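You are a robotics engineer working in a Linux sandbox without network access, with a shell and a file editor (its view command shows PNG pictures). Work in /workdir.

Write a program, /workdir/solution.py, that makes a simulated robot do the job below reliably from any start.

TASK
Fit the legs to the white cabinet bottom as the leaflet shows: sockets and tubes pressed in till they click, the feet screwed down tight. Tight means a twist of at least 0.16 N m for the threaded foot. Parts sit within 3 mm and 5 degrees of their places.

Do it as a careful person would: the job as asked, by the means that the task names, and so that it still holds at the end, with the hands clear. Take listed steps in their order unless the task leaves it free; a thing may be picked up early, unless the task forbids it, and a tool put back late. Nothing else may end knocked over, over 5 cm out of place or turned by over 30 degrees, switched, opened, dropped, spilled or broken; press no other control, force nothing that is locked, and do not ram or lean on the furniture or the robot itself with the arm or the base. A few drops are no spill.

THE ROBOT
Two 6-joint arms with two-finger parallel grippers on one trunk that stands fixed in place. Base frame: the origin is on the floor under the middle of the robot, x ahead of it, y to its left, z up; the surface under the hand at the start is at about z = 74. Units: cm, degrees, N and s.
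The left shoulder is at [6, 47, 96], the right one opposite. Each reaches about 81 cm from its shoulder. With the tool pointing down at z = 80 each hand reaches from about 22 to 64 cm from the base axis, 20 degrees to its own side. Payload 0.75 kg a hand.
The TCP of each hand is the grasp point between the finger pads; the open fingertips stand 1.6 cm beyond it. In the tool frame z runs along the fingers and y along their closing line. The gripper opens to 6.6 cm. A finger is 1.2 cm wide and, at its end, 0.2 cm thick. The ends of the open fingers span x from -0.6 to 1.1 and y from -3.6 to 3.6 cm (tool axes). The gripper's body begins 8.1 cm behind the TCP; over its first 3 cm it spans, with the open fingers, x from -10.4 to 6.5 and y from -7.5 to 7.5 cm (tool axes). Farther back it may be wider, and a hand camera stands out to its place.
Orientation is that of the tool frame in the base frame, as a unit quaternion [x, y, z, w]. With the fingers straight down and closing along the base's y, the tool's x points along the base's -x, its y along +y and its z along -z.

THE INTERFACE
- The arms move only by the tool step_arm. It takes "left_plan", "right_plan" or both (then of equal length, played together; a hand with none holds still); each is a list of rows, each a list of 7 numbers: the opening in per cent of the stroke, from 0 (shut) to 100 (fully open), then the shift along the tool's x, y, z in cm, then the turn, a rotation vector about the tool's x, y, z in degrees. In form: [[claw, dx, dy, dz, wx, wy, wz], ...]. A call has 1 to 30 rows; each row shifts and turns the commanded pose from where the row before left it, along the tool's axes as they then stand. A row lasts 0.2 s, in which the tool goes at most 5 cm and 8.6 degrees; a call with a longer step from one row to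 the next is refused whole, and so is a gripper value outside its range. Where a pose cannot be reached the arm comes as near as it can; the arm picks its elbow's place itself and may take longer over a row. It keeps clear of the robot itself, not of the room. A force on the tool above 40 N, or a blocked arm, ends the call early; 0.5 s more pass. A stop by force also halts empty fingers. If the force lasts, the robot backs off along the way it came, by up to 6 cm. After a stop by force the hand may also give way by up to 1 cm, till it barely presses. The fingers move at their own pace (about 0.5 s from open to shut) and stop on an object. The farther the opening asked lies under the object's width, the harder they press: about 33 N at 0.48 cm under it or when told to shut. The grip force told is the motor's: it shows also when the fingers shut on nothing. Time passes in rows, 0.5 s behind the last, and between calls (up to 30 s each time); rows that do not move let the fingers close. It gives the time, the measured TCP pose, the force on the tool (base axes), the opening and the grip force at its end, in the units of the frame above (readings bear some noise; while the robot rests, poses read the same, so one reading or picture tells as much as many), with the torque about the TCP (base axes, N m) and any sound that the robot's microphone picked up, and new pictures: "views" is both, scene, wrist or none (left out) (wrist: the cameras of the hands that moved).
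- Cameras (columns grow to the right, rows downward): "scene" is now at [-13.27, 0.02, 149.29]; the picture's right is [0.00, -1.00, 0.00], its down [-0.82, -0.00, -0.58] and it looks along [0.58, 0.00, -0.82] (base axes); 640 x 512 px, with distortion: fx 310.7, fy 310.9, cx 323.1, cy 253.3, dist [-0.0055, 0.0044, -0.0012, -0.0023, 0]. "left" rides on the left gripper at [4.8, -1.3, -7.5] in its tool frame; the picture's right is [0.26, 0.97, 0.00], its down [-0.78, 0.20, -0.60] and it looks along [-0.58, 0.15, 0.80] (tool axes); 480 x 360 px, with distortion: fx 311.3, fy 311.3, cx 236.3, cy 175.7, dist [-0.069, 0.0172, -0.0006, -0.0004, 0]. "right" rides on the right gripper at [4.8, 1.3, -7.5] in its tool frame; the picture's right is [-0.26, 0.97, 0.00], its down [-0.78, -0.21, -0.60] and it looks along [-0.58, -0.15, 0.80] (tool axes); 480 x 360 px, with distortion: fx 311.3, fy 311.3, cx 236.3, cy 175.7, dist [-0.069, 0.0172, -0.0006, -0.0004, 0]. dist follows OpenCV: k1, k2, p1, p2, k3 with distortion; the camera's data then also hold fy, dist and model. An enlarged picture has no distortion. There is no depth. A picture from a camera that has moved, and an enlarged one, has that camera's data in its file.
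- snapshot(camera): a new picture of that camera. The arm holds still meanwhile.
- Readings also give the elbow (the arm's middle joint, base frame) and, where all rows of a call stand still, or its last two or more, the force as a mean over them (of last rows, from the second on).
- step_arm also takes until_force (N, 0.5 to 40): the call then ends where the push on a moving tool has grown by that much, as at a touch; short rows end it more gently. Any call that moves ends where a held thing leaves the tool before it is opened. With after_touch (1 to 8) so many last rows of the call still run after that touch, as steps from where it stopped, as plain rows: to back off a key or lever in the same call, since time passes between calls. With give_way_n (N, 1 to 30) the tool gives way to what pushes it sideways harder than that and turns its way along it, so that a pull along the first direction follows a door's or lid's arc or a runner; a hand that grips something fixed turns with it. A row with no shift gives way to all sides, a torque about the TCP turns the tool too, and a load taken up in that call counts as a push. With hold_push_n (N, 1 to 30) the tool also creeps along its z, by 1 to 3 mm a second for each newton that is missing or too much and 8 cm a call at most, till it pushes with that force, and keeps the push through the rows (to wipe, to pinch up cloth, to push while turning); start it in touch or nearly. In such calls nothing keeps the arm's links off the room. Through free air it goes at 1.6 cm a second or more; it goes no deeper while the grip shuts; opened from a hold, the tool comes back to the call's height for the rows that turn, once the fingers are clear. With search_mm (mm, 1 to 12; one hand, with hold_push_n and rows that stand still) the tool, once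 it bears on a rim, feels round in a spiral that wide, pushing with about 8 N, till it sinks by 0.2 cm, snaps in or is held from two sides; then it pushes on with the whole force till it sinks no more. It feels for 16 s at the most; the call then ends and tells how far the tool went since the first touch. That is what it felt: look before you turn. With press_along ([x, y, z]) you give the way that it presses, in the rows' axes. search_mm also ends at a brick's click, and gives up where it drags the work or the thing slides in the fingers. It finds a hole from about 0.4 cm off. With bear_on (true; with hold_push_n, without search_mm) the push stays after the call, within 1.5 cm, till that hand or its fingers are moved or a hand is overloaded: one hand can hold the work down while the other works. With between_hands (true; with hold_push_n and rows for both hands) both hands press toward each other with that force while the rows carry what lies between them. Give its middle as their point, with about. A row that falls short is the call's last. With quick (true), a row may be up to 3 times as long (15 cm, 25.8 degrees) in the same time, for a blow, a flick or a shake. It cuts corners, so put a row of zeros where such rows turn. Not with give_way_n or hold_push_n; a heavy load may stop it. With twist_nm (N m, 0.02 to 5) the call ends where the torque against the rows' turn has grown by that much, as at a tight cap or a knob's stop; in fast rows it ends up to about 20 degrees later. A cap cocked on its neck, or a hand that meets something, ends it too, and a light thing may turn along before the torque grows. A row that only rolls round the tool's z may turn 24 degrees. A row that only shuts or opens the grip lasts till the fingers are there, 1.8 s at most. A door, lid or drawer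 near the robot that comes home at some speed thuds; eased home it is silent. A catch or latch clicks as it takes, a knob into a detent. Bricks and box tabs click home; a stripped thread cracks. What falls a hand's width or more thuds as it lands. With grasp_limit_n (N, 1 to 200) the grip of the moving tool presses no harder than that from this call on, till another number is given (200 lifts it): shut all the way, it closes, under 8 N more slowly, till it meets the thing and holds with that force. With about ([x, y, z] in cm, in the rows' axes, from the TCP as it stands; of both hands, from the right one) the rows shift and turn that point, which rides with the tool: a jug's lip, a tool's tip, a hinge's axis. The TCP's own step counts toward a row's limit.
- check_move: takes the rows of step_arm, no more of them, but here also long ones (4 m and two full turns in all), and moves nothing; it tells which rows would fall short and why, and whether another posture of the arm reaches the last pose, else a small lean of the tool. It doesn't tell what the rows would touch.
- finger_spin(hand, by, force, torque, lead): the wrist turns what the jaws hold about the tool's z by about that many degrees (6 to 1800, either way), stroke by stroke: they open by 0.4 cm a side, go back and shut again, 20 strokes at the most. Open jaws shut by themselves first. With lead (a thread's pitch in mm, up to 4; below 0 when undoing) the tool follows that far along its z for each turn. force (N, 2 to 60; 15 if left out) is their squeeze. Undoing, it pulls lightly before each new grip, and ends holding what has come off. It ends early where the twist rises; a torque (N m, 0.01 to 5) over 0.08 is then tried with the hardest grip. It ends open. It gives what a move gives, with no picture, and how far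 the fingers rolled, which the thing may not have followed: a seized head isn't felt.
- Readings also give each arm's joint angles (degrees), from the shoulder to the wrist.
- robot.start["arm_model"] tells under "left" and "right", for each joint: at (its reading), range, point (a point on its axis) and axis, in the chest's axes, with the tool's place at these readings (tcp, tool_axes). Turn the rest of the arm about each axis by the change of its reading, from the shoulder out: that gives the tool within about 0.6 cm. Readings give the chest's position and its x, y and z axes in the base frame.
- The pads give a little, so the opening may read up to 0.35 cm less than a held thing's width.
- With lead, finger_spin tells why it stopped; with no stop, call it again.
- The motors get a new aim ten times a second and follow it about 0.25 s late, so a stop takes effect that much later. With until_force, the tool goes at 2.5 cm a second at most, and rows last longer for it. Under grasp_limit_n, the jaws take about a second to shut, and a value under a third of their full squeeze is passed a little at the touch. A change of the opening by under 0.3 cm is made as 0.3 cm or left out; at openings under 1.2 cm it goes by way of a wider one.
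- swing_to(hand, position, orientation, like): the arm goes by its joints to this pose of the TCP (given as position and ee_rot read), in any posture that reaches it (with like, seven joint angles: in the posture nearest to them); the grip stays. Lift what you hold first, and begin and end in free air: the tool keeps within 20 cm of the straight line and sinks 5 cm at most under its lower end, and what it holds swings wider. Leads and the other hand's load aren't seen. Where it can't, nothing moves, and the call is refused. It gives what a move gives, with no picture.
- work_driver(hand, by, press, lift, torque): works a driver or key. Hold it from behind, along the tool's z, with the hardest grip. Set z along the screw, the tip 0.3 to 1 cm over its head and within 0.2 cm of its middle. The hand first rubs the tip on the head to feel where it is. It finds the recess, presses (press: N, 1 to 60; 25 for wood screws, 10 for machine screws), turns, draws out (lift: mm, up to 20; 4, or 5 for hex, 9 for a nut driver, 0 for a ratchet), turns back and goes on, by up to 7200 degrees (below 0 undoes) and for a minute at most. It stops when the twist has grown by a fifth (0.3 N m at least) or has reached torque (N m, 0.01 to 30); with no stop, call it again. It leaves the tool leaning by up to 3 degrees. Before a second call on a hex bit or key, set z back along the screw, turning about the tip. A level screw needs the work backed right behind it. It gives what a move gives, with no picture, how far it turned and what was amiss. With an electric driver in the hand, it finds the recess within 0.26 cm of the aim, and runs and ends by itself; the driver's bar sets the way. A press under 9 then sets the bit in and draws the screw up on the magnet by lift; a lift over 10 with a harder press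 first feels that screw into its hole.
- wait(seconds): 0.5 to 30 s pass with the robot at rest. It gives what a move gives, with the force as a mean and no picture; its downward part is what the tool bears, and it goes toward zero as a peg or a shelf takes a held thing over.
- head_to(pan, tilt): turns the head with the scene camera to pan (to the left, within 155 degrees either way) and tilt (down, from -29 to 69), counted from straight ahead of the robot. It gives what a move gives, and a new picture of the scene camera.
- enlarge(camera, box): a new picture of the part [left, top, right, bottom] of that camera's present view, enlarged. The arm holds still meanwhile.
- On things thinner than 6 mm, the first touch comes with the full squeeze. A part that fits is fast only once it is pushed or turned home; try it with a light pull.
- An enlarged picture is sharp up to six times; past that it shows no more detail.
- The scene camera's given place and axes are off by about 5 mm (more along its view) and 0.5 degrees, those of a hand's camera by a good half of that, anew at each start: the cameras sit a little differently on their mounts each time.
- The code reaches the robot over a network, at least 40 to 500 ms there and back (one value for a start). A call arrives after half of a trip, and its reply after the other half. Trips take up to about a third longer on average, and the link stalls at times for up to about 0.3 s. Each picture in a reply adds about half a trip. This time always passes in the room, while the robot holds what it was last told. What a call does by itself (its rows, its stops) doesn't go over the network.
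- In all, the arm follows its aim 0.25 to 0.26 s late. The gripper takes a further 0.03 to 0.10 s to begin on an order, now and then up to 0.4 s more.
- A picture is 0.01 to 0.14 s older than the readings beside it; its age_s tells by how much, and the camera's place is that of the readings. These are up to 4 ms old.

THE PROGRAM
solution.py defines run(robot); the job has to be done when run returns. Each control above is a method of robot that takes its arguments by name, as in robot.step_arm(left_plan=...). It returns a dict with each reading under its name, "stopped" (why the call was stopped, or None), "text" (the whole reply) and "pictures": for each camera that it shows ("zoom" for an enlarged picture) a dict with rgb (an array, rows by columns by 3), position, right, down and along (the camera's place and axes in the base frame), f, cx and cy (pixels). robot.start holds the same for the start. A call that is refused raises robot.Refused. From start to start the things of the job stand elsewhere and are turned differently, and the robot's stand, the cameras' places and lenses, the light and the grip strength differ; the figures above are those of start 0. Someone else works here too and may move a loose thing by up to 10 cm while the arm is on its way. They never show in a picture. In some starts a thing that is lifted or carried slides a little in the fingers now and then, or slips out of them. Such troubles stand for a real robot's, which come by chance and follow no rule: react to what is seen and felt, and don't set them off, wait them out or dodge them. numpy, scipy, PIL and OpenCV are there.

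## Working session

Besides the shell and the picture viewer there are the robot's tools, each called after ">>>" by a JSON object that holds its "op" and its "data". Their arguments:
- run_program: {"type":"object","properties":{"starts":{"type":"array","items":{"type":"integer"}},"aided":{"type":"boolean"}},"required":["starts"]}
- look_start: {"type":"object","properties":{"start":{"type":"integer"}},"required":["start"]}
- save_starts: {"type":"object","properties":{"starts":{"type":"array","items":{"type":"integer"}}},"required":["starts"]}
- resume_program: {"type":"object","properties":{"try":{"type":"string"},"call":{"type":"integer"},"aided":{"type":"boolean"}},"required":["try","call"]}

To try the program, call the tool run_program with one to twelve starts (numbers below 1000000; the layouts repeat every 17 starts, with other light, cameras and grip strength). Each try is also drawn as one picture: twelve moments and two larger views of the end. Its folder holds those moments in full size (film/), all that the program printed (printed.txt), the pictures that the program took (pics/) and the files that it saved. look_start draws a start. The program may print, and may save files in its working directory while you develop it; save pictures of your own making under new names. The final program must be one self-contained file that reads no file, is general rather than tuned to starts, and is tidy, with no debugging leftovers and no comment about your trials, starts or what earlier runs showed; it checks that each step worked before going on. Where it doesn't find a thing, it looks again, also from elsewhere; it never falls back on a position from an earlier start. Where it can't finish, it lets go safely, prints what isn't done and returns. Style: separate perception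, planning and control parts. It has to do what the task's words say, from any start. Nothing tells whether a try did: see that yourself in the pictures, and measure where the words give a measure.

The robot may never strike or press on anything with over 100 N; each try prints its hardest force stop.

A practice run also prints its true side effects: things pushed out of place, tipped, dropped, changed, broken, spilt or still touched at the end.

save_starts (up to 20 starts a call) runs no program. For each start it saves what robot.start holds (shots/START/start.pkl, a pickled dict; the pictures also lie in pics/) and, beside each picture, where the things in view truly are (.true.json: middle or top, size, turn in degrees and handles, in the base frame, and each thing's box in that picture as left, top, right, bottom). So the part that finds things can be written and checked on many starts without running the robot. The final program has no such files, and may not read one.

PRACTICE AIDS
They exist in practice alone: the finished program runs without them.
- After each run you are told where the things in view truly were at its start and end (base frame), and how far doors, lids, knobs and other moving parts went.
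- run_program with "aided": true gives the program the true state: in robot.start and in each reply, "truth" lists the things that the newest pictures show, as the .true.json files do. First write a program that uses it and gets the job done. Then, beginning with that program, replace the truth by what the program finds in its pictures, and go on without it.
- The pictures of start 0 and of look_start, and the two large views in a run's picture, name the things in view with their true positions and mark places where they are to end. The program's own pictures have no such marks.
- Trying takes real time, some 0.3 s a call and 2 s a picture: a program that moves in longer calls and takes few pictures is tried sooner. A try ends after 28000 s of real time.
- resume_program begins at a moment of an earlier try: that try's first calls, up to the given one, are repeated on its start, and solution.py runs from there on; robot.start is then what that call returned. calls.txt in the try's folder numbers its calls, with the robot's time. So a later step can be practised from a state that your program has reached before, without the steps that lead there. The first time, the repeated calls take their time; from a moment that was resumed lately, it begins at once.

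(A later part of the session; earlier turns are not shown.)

```bash
cd /workdir && cat src/40_plan.py src/50_arm.py
```

```text
# ======================================================================================
# Planning
# ======================================================================================

AZIMUTHS = np.arange(0, 360, 15)
PITCHES = np.array([0, -10, 10, -20, 20, -30, 30, -45, 45, -60, 60, -75, 75, -90, 90])
BACK_OFF = 5.5          # from a grasp, along the fingers
LIFT = 3.5
STAGE_COST = 7.0


def pinch(height, azimuth, pitch):
    """The tool's pose, in a part's frame, when it holds the part at this height on its axis."""
    return shift(0, 0, height) @ turn("z", azimuth) @ turn("y", 180 - np.asarray(pitch)) @ shift(-PINCH)


def openings(kind):
    return min(kind.width + 1.8, STROKE), kind.width + 0.8


def excess(x, limit, scale):
    return (np.maximum(x - limit, 0) / scale) ** 2


def crowding(gap):
    return np.where(gap > -0.35, excess(-gap, -0.55, 0.24), np.inf)


def strain(arm, tools):
    """How ill each of these tool poses suits the arm; infinite where it is out of reach."""
    q = arm.cal.joints(tools)
    bend = q[..., 2] - arm.kin.crook
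    inside = np.all((q > arm.kin.low + 5) & (q < arm.kin.high - (5, 1.5, 5, 8, 4, 5)), -1)
    cost = excess(-bend, -38, 15) + excess(-q[..., 4], -38, 13) + excess(np.abs(q[..., 3]), 20, 55)
    return np.where(inside & (bend > 14) & (q[..., 4] > 14), cost + excess(np.abs(q[..., 5]), 150, 20), np.inf)


@cache
def grasps(kind):
    """The ways to pinch a kind of part, by height, pitch and azimuth, and how poor each is."""
    tools = np.array([pinch(height, AZIMUTHS, PITCHES[:, None]) for height in kind.holds])
    others = [Thing(Shape(kind.shape.solids[1:]), np.eye(4))]
    gap = np.minimum(room(tools, hand_balls(kind.width), others, -np.inf) + 0.3,
                     room(tools, BODY, [part(kind, np.eye(4))], -np.inf))
    shallow = 1.2 * np.arange(len(kind.holds))[:, None, None]
    return tools, np.where(gap > 0.3, crowding(gap), np.inf) + shallow + (PITCHES[:, None] / 55) ** 2


@dataclass(eq=False)
class Target:
    """A pose in which to leave a part, the turns about its axis that do as well, and the cost of what remains."""
    pose: np.ndarray
    turns: np.ndarray
    remainder: float = 0.0
    site: tuple = None


@dataclass
class Pick:
    cost: float
    arm: object
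    thing: Thing
    grasp: np.ndarray
    opening: float

    @property
    def tool(self):
        return self.thing.pose @ self.grasp


class Planner:
    """Chooses hands, grasps, places and ways."""

    def __init__(self, world, arms):
        self.world, self.arms = world, arms

    # ---- grasping and placing

    def handling(self, tools, kind, things, lift=LIFT):
        """For each arm, the cost of having the hand at each of these poses round a part; and the best opening."""
        backed, lifted = tools @ shift(0, 0, -BACK_OFF), shift(0, 0, lift) @ tools
        costs = {arm: strain(arm, tools) + 0.2 * (strain(arm, backed) + strain(arm, lifted)) for arm in self.arms}
        tilt = angle(tools[..., :3, 2], -UP)
        some = np.isfinite(np.min(list(costs.values()), axis=0)) & (tilt < 95)
        crowd, opening = np.full((2,) + some.shape, np.inf), np.array(openings(kind))
        if some.any():
            way = tools[some] @ np.array([shift(0, 0, -d) for d in (0, 2, BACK_OFF)])[:, None]
            for k in (0, 1):
                crowd[k][some] = crowding(room(way, hand_balls(opening[k]), things).min(0)) + 1.5 * k
        grazing = angle(tools[..., :3, :3] @ (-0.55, 0, 0.83), -UP)
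        common = crowd.min(0) + (tilt / 45) ** 2 + excess(grazing, 45, 22)
        return {arm: cost + common for arm, cost in costs.items()}, opening[crowd.argmin(0)]

    def leaving(self, tools, kind, target, things):
        costs, opening = self.handling(tools, kind, things, LIFT + (kind.entry if target.site else 0))
        if target.site:
            tilt = angle(tools[..., :3, 2], -UP)
            slant = np.where(tilt < kind.slant, 8 * (tilt / kind.slant) ** 2, np.inf)
            costs = {arm: cost + slant for arm, cost in costs.items()}
        return {arm: cost + target.remainder for arm, cost in costs.items()}, opening

    def onward(self, kind, targets, things):
        """For each arm and grasp, the least cost of going on from it by way of one of these targets."""
        tools = grasps(kind)[0]
        least = {arm: np.full(tools.shape[:3], np.inf) for arm in self.arms}
        for target in targets:
            for arm, cost in self.leaving(target.pose @ tools, kind, target, things)[0].items():
                turned = [np.roll(cost, -int(a) // 15, -1) for a in target.turns]
                least[arm] = np.min([least[arm]] + turned, axis=0)
        return least

    def best_pick(self, thing, onward, things, near=None):
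        tools, own = grasps(thing.kind)
        costs, opening = self.handling(thing.pose @ tools, thing.kind, things)
        picks = []
        for arm in onward:
            cost = costs[arm] + own + onward[arm]
            if near is not None:
                cost = cost + length(rotvec_of((inverse(near) @ thing.pose @ tools).reshape(-1, 4, 4))).reshape(cost.shape) / 25
            k = np.unravel_index(np.argmin(cost), cost.shape)
            picks.append(Pick(cost[k], arm, thing, tools[k], opening[k]))
        return min(picks, key=lambda pick: pick.cost)

    def spots(self, thing, count):
        """Free level places, on the table or the panel, on which to set this part down."""
        world = self.world
        grid = np.array([(x, y, TABLE) for x in np.arange(24, 62, 2.0) for y in np.arange(-44, 45, 2.0)])
        grid[world.panel.covers(grid, -4), 2] += PANEL_THICKNESS
        others = [t for t in world.things(thing) if t is not world.panel]
        gap = np.min([t.distance(grid + UP) for t in others] + [world.table.inside(grid) - 2]
                     + [length(grid - apply(world.panel.pose, (*site, 0))) - 2.5 for site in SITES]
                     + [np.where(grid[:, 2] > TABLE, 9, world.panel.distance(grid + UP))], axis=0)
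        reach = np.array([length((grid - arm.kin.shoulder)[:, :2]) for arm in self.arms])
        cost = np.where(gap > 4.5, excess(reach.max(0), 50, 8) + excess(-gap, -8, 2.5), np.inf)
        found = []
        while len(found) < count and np.isfinite(cost.min()):
            found.append(grid[np.argmin(cost)])
            cost = cost + 30 * np.exp(-(length(grid - found[-1]) / 8) ** 2)
        return found

    def stages(self, thing, lying):
        """Poses in which to set a part down for a new grasp."""
        kind = thing.kind
        attitudes = [turn("z", yaw) @ turn("x", kind.lying) for yaw in range(0, 360, 30)] if lying else [np.eye(4)]
        turns = AZIMUTHS if kind.round or not lying else np.array([0, 180])
        found = []
        for spot in self.spots(thing, 4 if lying else 8):
            for attitude in attitudes:
                T = kind.at(spot, attitude).pose
                found.append(Target(shift(0, 0, spot[2] - part(kind, T).corners[:, 2].min()) @ T, turns))
        return found

    def site_target(self, kind, site):
        return Target(self.world.seat(site, kind), AZIMUTHS if kind.round else np.array([0, 180]), site=site)

    def route(self, thing, site, bound=np.inf, depth=2):
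        """How to begin to bring this part to this site: the pick, the targets, and the costs of going on."""
        kind, things = thing.kind, self.world.things(thing)
        targets = [self.site_target(kind, site)]
        onward = self.onward(kind, targets, things)
        pick = self.best_pick(thing, onward, things)
        for stops, lying in enumerate((False, True)[:depth], 1):
            if min(pick.cost, bound) < stops * (STAGE_COST + 3):
                break
            stages = self.stages(thing, lying)
            for stage in stages:
                stage.remainder = STAGE_COST + self.best_pick(part(kind, stage.pose), onward, things).cost
            stages = sorted((s for s in stages if np.isfinite(s.remainder)), key=lambda s: s.remainder)
            further = self.onward(kind, stages, things)
            onward = {arm: np.minimum(onward[arm], further[arm]) for arm in self.arms}
            targets += stages
            pick = self.best_pick(thing, onward, things)
        return pick, targets, onward

    def best_place(self, arm, kind, held, targets):
        """Where the arm is to leave the part that lies so in its hand: cost, target, part's pose and opening."""
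        options = []
        for target in targets:
            poses = target.pose @ turn("z", target.turns)
            costs, opening = self.leaving(poses @ inverse(held), kind, target, self.world.things())
            cost = costs[arm] + np.nan_to_num(np.abs(arm.cal.joints(poses @ inverse(held)) - arm.q)[:, 5]) / 400
            k = np.argmin(cost)
            options.append((cost[k], target, poses[k], opening[k]))
        return min(options, key=lambda option: option[0])

    # ---- ways through the air

    @staticmethod
    def raised(arm, q, height):
        """Postures that take the tool up to this height, drawing it in where the arm is too short."""
        T = arm.cal.tool(q)
        path = []
        for rise in np.arange(1.5, height - T[2, 3] + 1.5, 1.5):
            wrist = T[:3, 3] - arm.kin.hand * T[:3, 2] + rise * UP - arm.kin.shoulder
            span = max(length(wrist - rise * UP), 57.0)
            inward = max(length(wrist[:2]) - np.sqrt(span ** 2 - wrist[2] ** 2), 0)
            step = arm.cal.joints(shift(*(-inward * unit(wrist[:2])), rise) @ T)
            if not (np.abs(step - (path[-1] if path else q)).max() < 25 and 10 < step[4] < arm.kin.high[4] - 2):
                step = (path[-1] if path else q) - (0, 1.8, 0, 0, 0, 0)
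            path.append(step)
        return [q] + path

    def way(self, arm, goal, balls, but=None):
        """The lowest path from the arm's posture to this one on which the hand and its load keep clear."""
        things, best = self.world.things(but), (-np.inf, None)
        for height in (0, 84, 87, 90, 93, 96, 100, 105, 110):
            up, down = self.raised(arm, arm.q, height), self.raised(arm, goal, height)
            across = np.linspace(up[-1], down[-1], int(np.abs(up[-1] - down[-1]).max() / 2) + 2)
            path = np.vstack([up, across[1:-1], down[::-1]])
            tools = arm.cal.tool(path)
            gaps = room(tools, balls, things)
            travel = np.r_[0, np.cumsum(length(np.diff(apply(tools, balls[::9, :3]), axis=0)).max(1))]
            wanted = np.min([gaps[0] + 0.2 * travel, gaps[-1] + 0.2 * (travel[-1] - travel), 0 * gaps + 2.6], axis=0)
            margin = (gaps - wanted).min()
            if margin > -0.3:
                return path[1:]
            best = max(best, (margin, path[1:]), key=lambda pair: pair[0])
        return best[1]

    # ---- the panel's place

    def reach(self, panel, site):
        point = apply(panel, (*site, 0))
        return np.array([length((point - arm.kin.shoulder)[..., :2]) for arm in self.arms])

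    def working_place(self, arm, tool):
        """Where to draw the panel, which this tool pose holds, so that all its sites are in easy reach."""
        world, start = self.world, self.world.panel
        rim = np.array([a + t * np.subtract(b, a) for a, b in outline(14, 12, 0) for t in np.arange(0, 1, 0.04)])
        rim = np.c_[rim, np.zeros(len(rim))]
        options = []
        for d in itertools.product(np.arange(0, -17, -1.0), np.arange(-9, 10, 1.5), (0, -8, 8)):
            end = start.moved(level(d)).pose
            reaches = np.array([self.reach(end, site) for site in SITES])
            sites = apply(end, [(*site, 0) for site in SITES])
            if world.table.inside(sites).min() > 3 and sites[:, 0].min() > 25:
                options.append((excess(reaches.min(1), 51, 3).sum() + 0.3 * excess(reaches.max(1), 55, 6).sum()
                                + 0.04 * length(np.array(d[:2])) + 0.06 * abs(d[2]), d))
        for _, d in sorted(options):
            way = np.array([start.moved(t * level(d)).pose for t in np.linspace(0, 1, 12)])
            tools = way @ inverse(start.pose) @ tool
            lowered_rim = rim - (0, 0, 0.6, 0)
            others = world.boards + world.leaflet + world.parts
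            gaps = room(way, lowered_rim, others, -np.inf)
            if (gaps.min() > min(gaps[0], 1.0) - 0.25 and np.isfinite(strain(arm, tools)).all()
                    and room(tools[1:], hand_balls(STROKE), others).min() > 0.5):
                return way[-1]
        return start.pose

    def strokes(self, foot):
        """The arm and the longest clockwise sweep of tool poses, in the foot's frame, for screwing it down."""
        azimuths, best = np.arange(720, 0, -5), (-np.inf, None, None)
        things = self.world.things()
        for arm, pitch in itertools.product(self.arms, (0, -8, 8, -16, 16, -25, 25, -35, 35)):
            tools = pinch(FOOT.holds[0], azimuths, pitch)
            poses = foot @ tools
            cost = strain(arm, poses) + 0 * strain(arm, shift(0, 0, 2) @ poses)
            cost += crowding(room(poses, hand_balls(STROKE), things))
            good = np.isfinite(cost) & (np.abs(np.diff(arm.cal.joints(poses), axis=0, prepend=np.nan)).max(1) < 25)
            ends = np.flatnonzero(np.diff(np.r_[0, good, 0])).reshape(-1, 2)
            for first, last in ends:
                merit = min(5 * (last - first), 300) / 25 - abs(pitch) / 4 - np.median(cost[first:last])
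                if last - first > 8 and merit > best[0]:
                    spare = max(last - first - 61, 0) // 2
                    best = (merit, arm, tools[first + spare:last - spare])
        return best[1:]

# ======================================================================================
# Control: one arm
# ======================================================================================

STIFFNESS = np.array([43, 265, 227, 10, 37, 10.4])      # of the joints, N m a radian


def lag(q, way):
    """How far the motors' aim stands from joints that have come to rest moving that way (-1 to 1)."""
    a = np.radians(q)
    upper, fore = np.sin(a[1] + 0.196), np.sin(a[1] + a[2])
    hand = fore * np.cos(a[4]) + np.cos(a[1] + a[2]) * np.sin(a[4]) * np.cos(a[3])
    rising = np.array([0.16, -0.43 * upper, 0.11, 0.23, 0.23 - 0.22 * hand, 0.28])
    falling = np.array([-0.17, -0.27 - 1.54 * upper - 1.33 * fore - 0.29 * hand, -0.82, -0.18,
                        -0.25 - 0.13 * hand, -0.21])
    return (rising + falling) / 2 + way * (rising - falling) / 2


class Arm:
    """One arm. `q` is what its joints read, `aim` is what its motors have been told."""

    def __init__(self, robot, name):
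        self.robot, self.name = robot, name
        start = robot.start
        self.kin = Kinematics(start["arm_model"][name], np.array(start["chest position"]))
        self.note(start)
        self.cal = Calibration(self.kin, inverse(self.told) @ Picture.of(start["pictures"][name]).camera)
        self.aim = self.q + lag(self.q, 0)
        self.opening = STROKE

    def note(self, reply):
        def read(key):
            return np.array(reply[f"{self.name}_{key}"], float)

        self.told = pose(Rotation.from_quat(read("ee_rot")).as_matrix(), read("position"))
        self.force, self.torque, self.gap = read("force"), read("wrist_torque"), float(read("finger_gap"))
        coarse = read("joint angles")[[0, 1, 3, 4, 5, 6]]
        slopes = self.kin.jacobian(coarse) * np.r_[[np.pi / 180] * 3, [1] * 3][:, None]
        weights = 1 / np.r_[[0.01] * 3, [0.04] * 3]
        self.q = coarse + np.linalg.lstsq(np.vstack([slopes * weights[:, None], np.eye(6) / 0.03]),
                                          np.r_[offset(self.kin.tool(coarse), self.told) * weights, np.zeros(6)],
                                          rcond=None)[0]
        return reply

    @property
    def tool(self):
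        return self.cal.tool(self.q)

    def send(self, aims, opening=None, **options):
        """Plays these aims, one a row."""
        self.opening = self.opening if opening is None else opening
        claw = float(np.clip(100 * self.opening / STROKE, 0, 100))
        poses = self.kin.tool(np.vstack([self.aim, aims]))
        steps = inverse(poses[:-1]) @ poses[1:]
        rows = [[claw, *step[:3, 3].tolist(), *rotvec_of(step).tolist()] for step in steps]
        reply = self.note(self.robot.step_arm(**{f"{self.name}_plan": rows}, **options))
        self.aim = np.array(aims[-1])
        return reply

    def swing(self, q):
        T = self.kin.tool(q)
        self.note(self.robot.swing_to(hand=self.name, position=T[:3, 3].tolist(),
                                      orientation=Rotation.from_matrix(T[:3, :3]).as_quat().tolist()))
        self.aim = np.array(q)

    def follow(self, path, opening=None, pace=1.0, **options):
        """Goes through these joint postures, leading each joint by what its friction needs."""
        path = np.vstack([self.q, path])
        poses = self.kin.tool(path)
        steps = inverse(poses[:-1]) @ poses[1:]
        cost = np.max([length(steps[:, :3, 3]) / 2.5, length(rotvec_of(steps)) / 6.0,
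                       np.abs(np.diff(path, axis=0)).max(1) / 10.0], axis=0) / pace
        along = np.r_[0, np.cumsum(cost + 1e-6)]
        marks = np.linspace(0, along[-1], int(along[-1]) + 2)
        path = np.array([np.interp(marks, along, joint) for joint in path.T]).T
        middle = lag(self.q, 0)
        way = ((self.aim - self.q - middle) / (lag(self.q, 1) - middle)).clip(-1, 1)
        aims = []
        for before, q in zip(path, path[1:]):
            way = (way + (q - before) / 0.15).clip(-1, 1)
            aims.append(q + lag(q, way))
        aims = self.divided(aims)
        for k in range(0, len(aims), 30):
            reply = self.send(aims[k:k + 30], opening, **options)
            if reply["stopped"]:
                break
        return reply

    def divided(self, aims):
        """The aims with more of them wherever a step is too long for one row."""
        aims = np.vstack([self.aim, aims])
        poses = self.kin.tool(aims)
        steps = inverse(poses[:-1]) @ poses[1:]
        parts = (np.maximum(length(steps[:, :3, 3]) / 4.5, length(rotvec_of(steps)) / 8.0)).astype(int) + 1
        return np.vstack([np.linspace(a, b, n + 1)[1:] for a, b, n in zip(aims, aims[1:], parts)])

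    def line(self, T, **options):
        """Moves the tool straight to this pose."""
        here = self.tool
        d = offset(here, T)
        n = int(max(length(d[:3]), length(d[3:]) / 4)) + 1
        return self.follow([self.cal.joints(nudge(here, d * k / n)) for k in range(1, n + 1)], **options)

    def grip(self, opening, **options):
        return self.send([self.aim] * 3, opening, **options)

    def lead(self, q, point, push, twist=0.0):
        """How far beyond the joints the aim must lie for the tool to push down at this point and twist clockwise."""
        slopes = self.kin.jacobian(q + self.cal.x[:6], apply(inverse(self.cal.foot()), point))
        return -np.degrees((slopes[2] * push / 100 + slopes[5] * twist) / STIFFNESS)

    def resync(self):
        middle, half = lag(self.q, 0), lag(self.q, 1) - lag(self.q, 0) + 0.3
        self.aim = self.q + middle + (self.aim - self.q - middle).clip(-half, half)
```

```bash
cd /workdir && cat src/35_scene.py src/36_parts.py
```

```text
# ======================================================================================
# Perception: the table from above
# ======================================================================================

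FIELD = np.array([[15.0, -70.0], [80.0, 70.0]])     # the part of the table top that is looked at
PIXELS_A_CM = 10.0


def overhead(tiles):
    """Joins pictures that were taken from one place into one that looks straight down from there."""
    eye = tiles[0].eye
    camera = pose(np.array([[0, -1, 0], [-1, 0, 0], [0, 0, -1.0]]), eye)
    focal, centre = [PIXELS_A_CM * (eye[2] - TABLE)] * 2, PIXELS_A_CM * (FIELD[1] - eye[:2])[::-1]
    rows, columns = (PIXELS_A_CM * (FIELD[1] - FIELD[0])).astype(int)
    view = Picture(np.zeros((rows, columns, 3)), focal, centre, camera)
    points = view.ground(np.stack(np.meshgrid(np.arange(columns), np.arange(rows)), -1), TABLE)
    depth = np.full((rows, columns), -np.inf)
    for tile in tiles:
        pixels = tile.project(points)
        inside = np.minimum(pixels, tile.size - pixels).min(-1)
        colours, better, both = tile.colours(pixels), inside > depth, (inside > 0) & (depth > 0)
        if both.sum() > 500:
            colours *= np.median((view.rgb[both] + 1) / (colours[both] + 1), axis=0)
        view.rgb[better], depth[better] = colours[better], inside[better]
    return view


def sight_of(picture, thing, move, screens=(), spacing=5.0):
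    """The thing in the picture; move(x) is the nudge of the thing for the unknowns x."""
    to_camera = inverse(picture.camera)
    return Sight(picture, thing.shape, lambda x: to_camera @ thing.moved(move(x)).pose,
                 [(s.shape, to_camera @ s.pose) for s in screens], spacing)


def level(x):
    """The nudge of a thing that slides on the table by x, y and a turn."""
    return np.array([x[0], x[1], 0, 0, 0, x[2]])


def ramp(x, low, high):
    return np.clip((x - low) / (high - low), 0, 1).astype(np.float32)


class Overview:
    """The overhead picture, and how much each pixel looks like the panel, a board or a part."""

    def __init__(self, tiles):
        self.picture = picture = overhead(tiles)
        smooth = cv2.GaussianBlur(picture.rgb, (0, 0), 1.5) + 1
        (left, top), (right, bottom) = picture.project([(62, 50, TABLE), (32, -50, TABLE)]).astype(int)
        wood = smooth / np.median(smooth[top:bottom:3, left:right:3].reshape(-1, 3), axis=0)
        self.brightness = wood.mean(-1)
        warmth = (wood[..., 0] - wood[..., 2]) / (wood[..., 0] + wood[..., 2])
        self.grey = ramp(warmth - 0.3 * np.maximum(0.5 - self.brightness, 0), -0.07, -0.125)
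        self.white = self.grey * ramp(self.brightness, 0.7, 1.0)
        self.brown = ramp(warmth, -0.02, 0.035)

    def slab_guesses(self, shape, top, colour, count=5):
        """Poses at which the top face of a slab matches the picture's edges and colours best."""
        view, step = self.picture, 4
        maps = np.concatenate([view.edge_maps(8), colour[None]])[:, ::step, ::step]
        points, ways = shape.edges(1000 * UP, 1.0)
        points, ways = points[points[:, 2] == 0], ways[points[:, 2] == 0]
        grid = np.linspace(-0.9, 0.9, 6)
        inner = np.array([(u, v, 0) for u in grid for v in grid]) * points.max(0)
        scale = view.focal[0] / (view.eye[2] - top) / step
        pad = int(scale * length(points).max()) + 1
        rows, columns = maps.shape[1:]
        maps = np.pad(maps, ((0, 0), (pad, pad), (pad, pad)))
        best, best_yaw = np.zeros((rows, columns), np.float32), np.zeros((rows, columns))
        for yaw in range(0, 180, 3):
            R = view.camera[:3, :3].T @ turn("z", yaw)[:3, :3]
            at = np.round(scale * np.vstack([points, inner]) @ R[:2].T).astype(int) + pad
            kinds = np.r_[direction_index(ways @ R.T, 90), [8] * len(inner)]
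            match = sum(maps[k, v:v + rows, u:u + columns] for k, (u, v) in zip(kinds, at))
            best_yaw[match > best] = yaw
            best = np.maximum(best, match)
        guesses = []
        for _ in range(count):
            v, u = np.unravel_index(np.argmax(best), best.shape)
            guesses.append(Thing(shape, shift(view.ground((step * u, step * v), top)) @ turn("z", best_yaw[v, u])))
            cv2.circle(best, (int(u), int(v)), int(3 * scale), 0, -1)
        return guesses

    def slabs(self, shape, top, colour, count):
        """The best matches of a slab that do not overlap."""
        ranked = []
        for guess in self.slab_guesses(shape, top, colour, 3 * count):
            thing, score = fit_slab(self.picture, guess)
            ranked.append((score + colour[self.picture.silhouette([thing])].mean(), thing))
        found = []
        for score, thing in sorted(ranked, key=lambda pair: -pair[0]):
            if score > 0.85 and all(length(thing.middle - other.middle) > 19 for other in found):
                found.append(thing)
        return found[:count]

    def panel(self):
        return next(iter(self.slabs(PANEL, TABLE + PANEL_THICKNESS, self.white, 1)), None)

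    def boards(self):
        return self.slabs(BOARD, TABLE + BOARD_THICKNESS, self.brown, 2)

    def table_edge(self, slabs, outward):
        """The first long line beyond the slabs in this direction, as (n, d): the table is where n . p < d."""
        view, outward = self.picture, np.array(outward, float)
        along = np.cross(outward, UP)
        free = cv2.dilate(view.silhouette(slabs).astype(np.uint8), np.ones((25, 25))) == 0
        centre = np.r_[slabs[0].middle[:2], TABLE]
        begin, run = (((slabs[0].corners - centre) @ outward).max() + 1, 45) if outward[0] else (50, 22)
        outs, runs, slopes = np.arange(begin, 80, 0.1), np.arange(-1, 1, 0.02) * run, np.arange(-0.15, 0.15, 0.005)
        points = centre + (outs[:, None, None] + slopes[:, None] * runs)[..., None] * outward + runs[:, None] * along
        at = np.round(view.project(points)).astype(int)
        seen = view.inside(at)
        at = at.clip(0, view.size - 1)
        seen &= free[at[..., 1], at[..., 0]]
        strength = view.edge_maps(3)[4 if outward[0] else 0][at[..., 1], at[..., 0]]
        match = (strength * seen).sum(-1) / (seen.sum(-1) + 25)
        if match.max() < 0.3:
            return outward, (np.c_[FIELD, [0, 0]] @ outward).max()
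        first = np.argmax(match.max(1) > max(0.3, 0.6 * match.max()))
        row, column = np.unravel_index(np.argmax(match[first:first + 8]), (8, len(slopes)))
        normal = unit(outward - slopes[column] * along)
        return normal, normal @ (centre + outs[first + row] * outward)

    def table(self, slabs):
        return Table([self.table_edge(slabs, outward) for outward in ((-1, 0, 0), (0, 1, 0), (0, -1, 0))])

    def leaflet(self, panel):
        """A block that holds the standing leaflet: the wide pale patch that runs out at the top of the picture."""
        view, size = self.picture, int(6 * PIXELS_A_CM)
        pale = ((self.grey > 0.5) & ~view.silhouette([panel])).astype(np.uint8)
        pale = cv2.morphologyEx(np.pad(pale, ((size, 0), (0, 0)), mode="edge"), cv2.MORPH_CLOSE, np.ones((5, 5)))
        pale = cv2.morphologyEx(pale, cv2.MORPH_OPEN, np.ones((size, size)))[size:]
        patches = [c[:, 0] for c in cv2.findContours(pale, cv2.RETR_EXTERNAL, cv2.CHAIN_APPROX_SIMPLE)[0]]
        patches = [c for c in patches if c[:, 1].min() == 0 and abs(view.ground(c, TABLE)[:, 1].mean()) < 45]
        if not patches:
            return []
        base = view.ground(cv2.convexHull(max(patches, key=cv2.contourArea))[:, 0], TABLE)
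        corners = [base + step for step in ((-1, 0, 0), (20, 0, 0), (7, 0, 27), (14, 0, 27))]
        return [Thing(Shape([Block(np.vstack(corners))]), np.eye(4))]


def fit_slab(picture, thing, screens=(), reaches=(10, 5, 3, 2)):
    fit = fit_edges([sight_of(picture, thing, level, screens)], [1.5, 1.5, 5], reaches=reaches)
    return thing.moved(level(fit.x)), fit.score


def camera_error(picture, slabs):
    """The nudge of the camera under which slabs of known size, lying level, fit the picture best."""
    def place(k):
        return lambda x: inverse(nudge(picture.camera, x)) @ nudge(slabs[k].pose, level(x[6 + 3 * k:]))

    sights = [Sight(picture, thing.shape, place(k)) for k, thing in enumerate(slabs)]
    return fit_edges(sights, [0.1, 0.1, 1.0, 0.6, 0.6, 0.05] + [3, 3, 3] * len(slabs), reaches=(10, 8, 5, 3, 2)).x[:6]
def ray_doubt(ray, across, along, turning):
    """The covariance of a nudge that is less sure along the line of sight."""
    ray = unit(ray)
    doubt = np.eye(6) * turning ** 2
    doubt[:3, :3] = across ** 2 * np.eye(3) + (along ** 2 - across ** 2) * np.outer(ray, ray)
    return doubt


def lowered(thing, eye, drop):
    """The thing moved along the line of sight till it stands that much lower."""
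    ray = thing.middle - eye
    return thing.moved(np.r_[ray * -drop / ray[2], 0, 0, 0])


def restings(thing, eye, slabs):
    """Where on its line of sight a part can rest, each with the height of what bears it."""
    lowest, found = thing.corners[:, 2].min(), []
    for slab_ in slabs:
        top = slab_.middle[2]
        drops = [lowest - top]
        if slab_.shape is BOARD and thing.tilt < 10:
            drops = [thing.pose[2, 3] + thing.kind.sunk - top]
        found += [t for t in (lowered(thing, eye, drop) for drop in drops) if slab_.covers(t.middle)]
    low = lowered(thing, eye, lowest - TABLE)
    if all(s.distance(apply(low.pose, low.kind.inner)).min() > -0.6 for s in slabs):
        found.append(low)
    return found


class PartFinder:
    """Explains the grey and black patches of an overview, one after another, as parts."""

    SURE, LIKELY = 1.05, 0.58

    def __init__(self, overview, slabs, fixed, table):
        self.view, self.slabs, self.fixed = overview.picture, slabs, list(fixed)
        view, bright = self.view, overview.brightness
        panel = view.silhouette(slabs[:1])
        rows, columns = np.indices(panel.shape)
        self.grey = overview.grey * (table.inside(view.ground(np.stack([columns, rows], -1), TABLE + 1)) > -1)
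        self.grey *= ramp(bright, 1.45, 1.25)
        self.grey *= np.where(panel, ramp(bright / np.percentile(bright[panel], 70), 0.85, 0.7), 1)
        self.likeness = {k: self.grey * ramp(bright, k.tones[0] - 0.1, k.tones[0] + 0.05)
                         * ramp(bright, k.tones[1] + 0.1, k.tones[1] - 0.1) for k in KINDS}
        self.taken = view.silhouette(self.fixed)
        self.scores = {}

    def rate(self, thing):
        """The evidence for a part after it is fitted to the edges, and the part so fitted."""
        view = self.view
        screens = [s for s in self.slabs + self.fixed if length(s.middle - thing.middle) < 24]
        sight = sight_of(view, thing, lambda x: x, screens, 3.0)
        fit = fit_edges([sight], ray_doubt(thing.middle - view.eye, 0.5, 0.05, 8.0), reaches=(6, 4, 3, 2))
        thing, support = thing.moved(fit.x), sight.support(fit.x)
        gain = 2.2 * self.likeness[thing.kind] - 1.2
        for screen in screens:
            to_screen = inverse(screen.pose)
            if screen.shape.hides(apply(to_screen @ thing.pose, thing.kind.inner), apply(to_screen, view.eye)).sum() > 2:
                gain = np.where(view.silhouette([screen]), gain.clip(min=-0.2), gain)
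        area = gain[view.silhouette([thing]) & ~self.taken].sum() / PIXELS_A_CM ** 2
        edges = support.sum() / (len(support) + 35)
        return 1.2 * edges + min(area / 60, 0.65, 1.5 * edges) - 0.1 * (thing.tilt > 110), thing

    def guesses(self, seed, count=7):
        """The kinds, attitudes and places near this pixel that match best."""
        view, steps = self.view, np.arange(-39, 40, 3)
        shifts = np.stack(np.meshgrid(steps, steps), -1).reshape(-1, 2)
        near = tuple((seed + shifts).clip(0, view.size - 1).T[::-1])
        shifts = shifts[self.grey[near] > 0.3]
        middle, ranked = view.ground(seed, TABLE + 2.5), []
        for kind in KINDS:
            if self.likeness[kind][near].sum() < 0.2 * len(shifts):
                continue
            maps = np.concatenate([view.edge_maps(4), (np.where(self.taken, 0.4, self.likeness[kind]))[None]])
            for attitude in kind.attitudes:
                thing = kind.at(middle, attitude)
                inner = apply(thing.pose, kind.inner)
                inner = view.project(inner[inner[:, 2] > thing.pose[2, 3] + kind.sunk] if thing.tilt < 1 else inner)
                _, pixels, normals = sight_of(view, thing, lambda x: x, spacing=6.0).samples(np.zeros(6))
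                at = (np.round(np.vstack([pixels, inner])).astype(int) + shifts[:, None]).clip(0, view.size - 1)
                found = maps[np.r_[direction_index(normals), [8] * len(inner)], at[..., 1], at[..., 0]]
                match = found[:, :len(pixels)].sum(1) / (len(pixels) + 12) + found[:, len(pixels):].mean(1)
                ranked.append((match.max() + 0.08 * (thing.tilt < 1), kind, attitude, shifts[np.argmax(match)]))
        ranked.sort(key=lambda entry: -entry[0])
        best = [e for kind in KINDS for e in [e for e in ranked if e[1] is kind][:count] if e[0] > ranked[0][0] - 0.3]
        return [kind.at(view.ground(seed + d, middle[2]), attitude) for _, kind, attitude, d in best]

    def accept(self, score, thing):
        thing = min(restings(thing, self.view.eye, self.slabs) or [thing], key=lambda t: length(t.middle - thing.middle))
        self.scores[thing] = score
        self.taken |= self.view.silhouette([thing])

    def explain(self, least):
        tried = np.zeros(self.taken.shape, np.uint8)
        while True:
            left = (self.grey > 0.6) & (cv2.dilate(self.taken.astype(np.uint8), np.ones((5, 5))) == 0)
            left = cv2.morphologyEx(left.astype(np.uint8), cv2.MORPH_CLOSE, np.ones((3, 3)))
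            depth = cv2.distanceTransform(left, cv2.DIST_L2, 3) * (tried == 0)
            seed = np.array(np.unravel_index(np.argmax(depth), depth.shape))[::-1]
            if depth.max() < 0.85 * PIXELS_A_CM:
                return
            rated = [self.rate(t) for guess in self.guesses(seed) for t in restings(guess, self.view.eye, self.slabs)]
            score, thing = max(rated, key=lambda pair: pair[0], default=(0, None))
            if score > least:
                self.accept(score, thing)
            cv2.circle(tried, seed.tolist(), int(max(depth.max(), 15 if score > least else 30)), 1, -1)

    def find(self, expected=()):
        """The loose parts, best first. Those that are expected are tried at their places first."""
        for score, thing in map(self.rate, expected):
            if score > self.SURE:
                self.accept(score, thing)
        self.explain(self.SURE)
        self.explain(self.LIKELY)
        return sorted(self.scores, key=lambda thing: -self.scores[thing])
```

```bash
cd /workdir && cat build.py devlog.py exphead.py dev.py t2.py t.py; ls exp runs
```

```text
"""python3 build.py [experiment.py] : solution.py from src/ (plus logging and an experiment)"""
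import glob,sys
parts=[open(f).read() for f in sorted(glob.glob('/workdir/src/[0-9]*.py'))]
text='\n\n\n'.join(p.strip('\n') for p in parts)+'\n'
if len(sys.argv)>1:
    text+='\n'+open('/workdir/devlog.py').read()+'\n'+open('/workdir/exphead.py').read()+'\n'+''.join(open(f).read()+'\n' for f in sys.argv[1:])
open('/workdir/solution.py','w').write(text)
class Logged:
    def __init__(s, robot):
        s.r=robot; s.log=[('start',{},s.strip(robot.start))]; s.start=robot.start; s.Refused=robot.Refused
    def strip(s,r):
        d=dict(r)
        if 'pictures' in d: d['pictures']={c:{k:v for k,v in p.items() if k!='rgb'} for c,p in (d['pictures'] or {}).items()}
        return d
    def __getattr__(s,name):
        def f(**kw):
            try: r=getattr(s.r,name)(**kw)
            except s.Refused as e:
                s.log.append((name,kw,{'refused':str(e)})); raise
            s.log.append((name,kw,s.strip(r))); return r
        return f
    def save(s):
        import pickle; pickle.dump(s.log,open('log.pkl','wb'))
import time
def run(robot):
    if 'arm_model' not in robot.start or set(robot.start.get('pictures') or {})!={'scene','left','right'}:
        robot.start['arm_model']=MODEL; robot.start['pictures']={c:robot.snapshot(camera=c)['pictures'][c] for c in ('scene','left','right')}
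    robot=Logged(robot); t0=time.time()
    try: go(robot)
    finally: robot.save(); print('real',time.time()-t0)
def zoom(robot,p,P,w,cam='scene'):
    d=np.array(P)-p['position']
    u=p['cx']+p['f']*(d@p['right'])/(d@p['along']); v=p['cy']+p['f']*(d@p['down'])/(d@p['along'])
    k=.8 if cam=='scene' else .75
    return robot.enlarge(camera=cam,box=[int(u-w),int(v-w*k),int(u+w),int(v+w*k)])
def swing(robot,h,T):
    return robot.swing_to(hand=h,position=T[:3,3].tolist(),orientation=Rotation.from_matrix(T[:3,:3]).as_quat().tolist())

np.set_printoptions(precision=2,suppress=True,linewidth=200)
CAL0={'left':[0.4,-0.14,0.1,-1.32,-2.42,2.1,-0.78,-0.12,0.04,0.16,0.09,-0.14,-0.21,0,0.02,-0.06,-0.01],'right':[0.43,0.08,0.08,-1.51,-0.95,-1.36,-0.32,0.14,0.09,-0.13,-0.09,0.1,-0.01,0.08,-0.41,0.04,-0.01]}
def down(p,yaw=0,tilt=0):
    return shift(*p)@turn('z',yaw)@turn('y',180-tilt)
def tell(tag,A,r,T=None):
    extra=[l for l in r['text'].split('\n') if not l.startswith(('left_','right_','time','chest','head','left j','right j'))]
    print(tag,'t',r['time'],'at',A.tool[:3,3] if T is None else offset(T,A.tool),'lag',A.aim-A.q,'F',A.force,'gap',A.gap,r['stopped'] or '',*extra)
def near(r,name,p):
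    c=[t for t in r.get('truth',[]) if t['name']==name]
    if c:
        t=min(c,key=lambda t:length(np.array(t['centre'])-p)); print('   truth',{k:v for k,v in t.items() if k not in('box','size','name')})
def press(A,point,P,forces=(5,10,15,20,24,28,32,36)):
    base=A.aim.copy()
    for f in forces:
        r=A.send(A.divided([base+A.lead(A.q,point,f)]*2)); tell(f'press {f}',A,r,P)
        if r.get('heard') or r['stopped']: break
    A.send(A.divided([base]*2)); A.resync(); return r
def pick(A,G,opening,up=7,views='none'):
    A.line(shift(0,0,7)@G,opening=opening); A.line(shift(0,0,3)@G,pace=.5); A.line(G,pace=.4); tell('grip',A,A.grip(0),G)
    G=A.tool; r=A.line(shift(0,0,up)@G,pace=.5,views=views); return G
def hover(A,P,z,views='none'):
    A.line(shift(0,0,z+4)@P); A.line(shift(0,0,z+1)@P,pace=.5); r=A.line(shift(0,0,z)@P,pace=.3,views=views); tell('hover',A,r,P); return r
def leave(A,opening,up=6):
    A.grip(opening); r=A.line(shift(0,0,up)@A.tool,views='both',pace=.6); A.resync(); return r
MODEL={'left': {'at': [53.42, 23.95, 0.01, 67.69, -0.05, 89.08, 53.41], 'range': [[-175.0, 175.0], [-104.0, 70.0], [0.0, 0.0], [2.0, 178.0], [-175.0, 175.0], [-105.0, 126.0], [-175.0, 175.0]], 'point': [[6.0, 47.0, -4.81], [6.0, 47.0, 0.0], [6.0, 47.0, 0.0], [16.5, 32.85, 25.0], [28.42, 16.8, 24.43], [34.37, 8.77, 24.14], [34.3, 8.88, 13.67]], 'axis': [[0.0, 0.0, -1.0], [0.803, 0.596, 0.0], [0.0, 0.0, 0.0], [0.803, 0.596, 0.0], [-0.5958, 0.8026, 0.0286], [0.803, 0.596, 0.0008], [0.0068, -0.0106, 0.9999]], 'slides': [False, False, False, False, False, False, False], 'tcp': [34.25, 8.98, 4.17], 'tool_axes': [[-1.0, -0.0007, 0.006], [-0.0006, 0.9999, 0.0106], [-0.006, 0.0106, -0.9999]]}, 'right': {'at': [40.22, 6.12, 0.0, 79.79, -0.02, 94.77, 40.06], 'range': [[-175.0, 175.0],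 [-104.0, 70.0], [0.0, 0.0], [2.0, 178.0], [-175.0, 175.0], [-105.0, 126.0], [-175.0, 175.0]], 'point': [[6.0, -47.0, -4.8], [6.0, -47.0, 0.0], [6.0, -47.0, 0.0], [12.96, -41.11, 29.19], [28.2, -28.23, 30.62], [35.81, -21.79, 31.33], [35.72, -21.87, 20.86]], 'axis': [[0.0, 0.0, 1.0], [-0.6457, 0.7636, 0.0], [0.0, 0.0, 0.0], [-0.6457, 0.7636, 0.0], [0.7616, 0.6441, 0.0712], [-0.6457, 0.7636, -0.0003], [-0.009, -0.008, -0.9999]], 'slides': [False, False, False, False, False, False, False], 'tcp': [35.64, -21.95, 11.36], 'tool_axes': [[-1.0, -0.0019, 0.0082], [-0.002, 1.0, -0.008], [-0.0082, -0.008, -0.9999]]}}
def pinch(p,az,tilt): return down(p,az,tilt)@shift(-.2,0,-.7)
def panel(robot,cam='left'):
    t=[t for t in robot.snapshot(camera=cam)['truth'] if t['name'].startswith('drill')][0]; print('   panel',t['centre'],t['yaw'])
    return shift(*t['centre'][:2],75.8)@turn('z',t['yaw'])
import glob,json,pickle,os,sys,time
for _f in sorted(glob.glob('/workdir/src/[0-9]*.py')): exec(compile(open(_f).read(),_f,'exec'))
from mont import mont
np.set_printoptions(precision=2,suppress=True,linewidth=200)
def load(f):
    raw=json.load(open(f.replace('.png','.json'))); raw['rgb']=cv2.imread(f)[...,::-1]
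    return Picture.of(raw)
def draw(pic,sights,x,scale=1,gamma=1.0):
    im=np.ascontiguousarray(cv2.resize((255*(pic.rgb/255)**gamma).astype(np.uint8),None,fx=scale,fy=scale,interpolation=cv2.INTER_CUBIC))
    for s in sights:
        _,px,_=s.samples(x); sup=s.support(x)
        for p,w in zip(px,sup):
            cv2.circle(im,tuple(np.round(((p+.5)*scale-.5)*16).astype(int)),int(10*scale**.5),(0,255,0) if w>.4 else (255,0,0),-1,cv2.LINE_AA,4)
    return im
def toolpose(r,h): return pose(Rotation.from_quat(r[h+'_ee_rot']).as_matrix(),r[h+'_position'])
def q6(r,h): return np.array(r[h+'_joint angles'])[[0,1,3,4,5,6]]
def pics_of(run):
    """log entries with their picture files attached"""
    L=pickle.load(open(run+'/log.pkl','rb'))
    files={c:sorted(glob.glob(f'{run}/pics/*_{c}.png'),key=lambda f:int(os.path.basename(f).split('_')[0])) for c in ('left','right','scene','zoom')}
    for name,kw,r in L:
        for c,p in (r.get('pictures') or {}).items():
            p['file']=files[c].pop(0) if files[c] else None
    return L
def qfine(K,r,h,told=None,mount=None):
    q=q6(r,h).astype(float); T=toolpose(r,h); w=np.r_[[1/.006]*3,[1/.04]*3]
    if told is not None: T=pose((told@inverse(mount))[:3,:3],T[:3,3]); w[3:]=1/.01
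    J=K.jacobian(q).copy(); J[:3]*=np.pi/180
    A=np.vstack([J*w[:,None],np.eye(6)/.03]); b=np.r_[offset(K.tool(q),T)*w,np.zeros(6)]
    return q+np.linalg.lstsq(A,b,rcond=None)[0]
def calibs():
    D=pickle.load(open('/workdir/cal1.pkl','rb')); out={}
    for run,(st,rows) in D.items():
        for h in ('left','right'):
            K=Kinematics(st['arm_model'][h],np.array([0,0,96.]))
            rr=[r for r in rows if r['h']==h and r['score']>.55]
            Ms=[inverse(toolpose(r['r'],h))@r['told'] for r in rr]
            M=pose(Rotation.from_matrix([m[:3,:3] for m in Ms]).mean().as_matrix(),np.mean([m[:3,3] for m in Ms],0))
            C=Calibration(K,M); qs=[qfine(K,r['r'],h,r['told'],M) for r in rr]
            W=[np.linalg.cholesky(np.linalg.inv(np.linalg.inv(r['info'])+np.diag([.02]*3+[.04]*3)**2)).T for r in rr]
            res=lambda x:np.concatenate([w@offset(C.camera(q,x),r['true']) for w,q,r in zip(W,qs,rr)]+[x/C.DOUBT])
            C.x=least_squares(res,C.x,loss='soft_l1').x; out[int(run.split('start')[1]),h]=C
    return out
def all_truth(d):
    n=int(d.split('start')[1]); out={}
    for f in glob.glob(f'/workdir/shots/{n%17}/pics/*.true.json'):
        for t in json.load(open(f))['things']: out[t['name'],tuple(t['centre'])]=t
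    for t in pickle.load(open(d+'/log.pkl','rb'))[0][2].get('truth',[]): out[t['name'],tuple(t['centre'])]=t
    return list(out.values())
def mosaic(d): return overhead([load(f) for f in sorted(glob.glob(d+'/pics/*zoom.png'))[:4]])
RUNS=[glob.glob(f'/workdir/runs/01[6789]_start{n}')[0] for n in range(17,51)]
def tiles_of(d): return [load(f) for f in sorted(glob.glob(d+'/pics/*zoom.png'))[:4]]
def first_look(d):
    tiles=tiles_of(d)
    for it in range(2):
        O=Overview(tiles); P=O.panel(); B=O.boards(); e=camera_error(O.picture,[P]+B)
        for t in tiles: t.camera=nudge(t.camera,e)
    O=Overview(tiles); return O,O.panel(),O.boards(),tiles
class FakeRobot:
    def __init__(s,d):
        s.start=pickle.load(open(d+'/log.pkl','rb'))[0][2]
        for c,p in s.start['pictures'].items(): p['rgb']=np.zeros((8,8,3),np.uint8)
def offline(d):
    f=d+'/world.pkl'
    if not os.path.exists(f):
        O,P,B,tiles=first_look(d); tab=O.table([P]+B); lf=O.leaflet(P); parts=PartFinder(O,[P]+B,lf,tab).find()
        pickle.dump((tab.edges,[l.shape.corners for l in lf],P.pose,[b.pose for b in B],[(KINDS.index(p.kind),p.pose) for p in parts]),open(f,'wb'))
    e,lf,P,B,parts=pickle.load(open(f,'rb'))
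    W=World(Table(e),[Thing(Shape([Block(l)]),np.eye(4)) for l in lf],Thing(PANEL,P),[Thing(BOARD,b) for b in B],P,[part(KINDS[k],T) for k,T in parts])
    r=FakeRobot(d); return W,[Arm(r,h) for h in ('left','right')]
from dev import *
for d in [RUNS[int(a)] for a in sys.argv[1:]]:
    W,arms=offline(d); PL=Planner(W,arms); t0=time.time(); out=[]
    for kind in KINDS:
        for n in range(4):
            sites=sorted(W.open_sites(kind),key=lambda s:-PL.reach(W.panel.pose,s).min())
            cands=[p for p in W.parts if p.kind is kind]
            if kind is SOCKET and n==0: sites=sorted(sites,key=lambda s:PL.reach(W.panel.pose,s)[0])
            site=sites[0]; s=''
            for hop in range(4):
                best=None
                for depth in (0,1,2):
                    if best and best[0].cost<depth*10: break
                    for c in cands:
                        r=PL.route(c,site,best[0].cost if best else np.inf,depth)
                        if best is None or r[0].cost<best[0].cost: best=r
                pk,targets,_=best
                if not np.isfinite(pk.cost): s+='FAIL'; break
                W.parts.remove(pk.thing); pk.arm.q=pk.arm.cal.joints(pk.tool)
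                c,tg,T,op=PL.best_place(pk.arm,kind,inverse(pk.grasp),targets)
                s+=f"{pk.arm.name[0]}{pk.cost:.0f}({angle(pk.tool[:3,2],-UP):.0f}>{angle((T@pk.grasp)[:3,2],-UP):.0f}{'n' if pk.opening<openings(kind)[0] else ''})"
                if tg.site:
                    W.legs[site].append(kind)
                    if kind is SOCKET and n==0:
                        P0=W.panel.pose; W.panel=Thing(PANEL,PL.working_place(pk.arm,T@pk.grasp)); s+=f" drag{offset(P0,W.panel.pose)[[0,1,5]].round()} {[int(PL.reach(W.panel.pose,s).min()) for s in SITES]}"
                    if kind is FOOT:
                        a,sw=PL.strokes(W.seat(site,FOOT)); s+=f"[{5*len(sw)},{angle(sw[0][:3,2],-UP):.0f}]"
                    break
                W.parts.append(part(kind,T)); cands=W.parts[-1:]; s+='L' if cands[0].tilt>5 else 'U'
            out.append(s)
    print(d[-2:],round(time.time()-t0),' '.join(out),flush=True)
from dev import *
ims=[]
for d in [RUNS[int(a)] for a in sys.argv[1:]]:
    tr=all_truth(d); O,P,B,tiles=first_look(d); V=O.picture
    k=[k for k in tr if 'drilled' in k['name']][0]; fix=shift(*k['centre'][:2],75.8)@turn('z',heading(P.pose[:3,0])-wrap(heading(P.pose[:3,0])-k['yaw'],180))@inverse(P.pose)
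    t0=time.time(); tab=O.table([P]+B); lf=O.leaflet(P)
    F=PartFinder(O,[P]+B,lf,tab); parts=F.find(); sc=F.scores
    print(d[-2:],len(B),np.round([e[1] for e in tab.edges],1),len(parts),round(time.time()-t0,1),'min',round(min(sc.values()),2))
    for t in parts:
        m=apply(fix,t.middle); k=min((k for k in tr if k['size'][0]<10),key=lambda k:length(m-k['centre']))
        e=m-k['centre']; bad=length(e)>.55 or abs(t.tilt-k['tilt'])>8 or not k['name'].endswith(t.kind.name)
        if bad: print('   ',t.kind.name,round(sc[t],2),m,e,round(t.tilt),k['tilt'],k['name'],'BAD' if bad else '')
    im=draw(V,[sight_of(V,t,lambda x:x,spacing=3) for t in parts],np.zeros(6),1,.7)
    for l in lf: cv2.polylines(im,[cv2.convexHull(V.project(l.corners).astype(np.int32))],True,(0,0,255),2)
    for n,dd in tab.edges:
        a=np.cross(n,UP); cv2.line(im,*V.project(np.array([n*dd+s*a*90+74*UP for s in(-1,1)])).astype(int).tolist(),(0,0,255),1)
    cv2.imwrite(f'v/s{d[-2:]}.png',im[...,::-1])
exp:
e10.py
e11.py
e12.py
e13.py
e14.py
e15.py
e16.py
e17.py

runs:
002_start1
003_start0
004_start15
004_start3
004_start6
005_start0
006_start0
007_start0
007_start14
007_start17
008_start0
008_start14
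008_start17
009_start0
010_start0
011_start0
012_start0
013_start0
014_start0
015_start0
016_start17
016_start18
016_start19
016_start20
016_start21
016_start22
016_start23
016_start24
016_start25
016_start26
016_start27
016_start28
017_start29
017_start30
017_start31
017_start32
017_start33
018_start34
018_start35
018_start36
018_start37
018_start38
018_start39
018_start40
018_start41
018_start42
019_start43
019_start44
019_start45
019_start46
019_start47
019_start48
019_start49
019_start50
```

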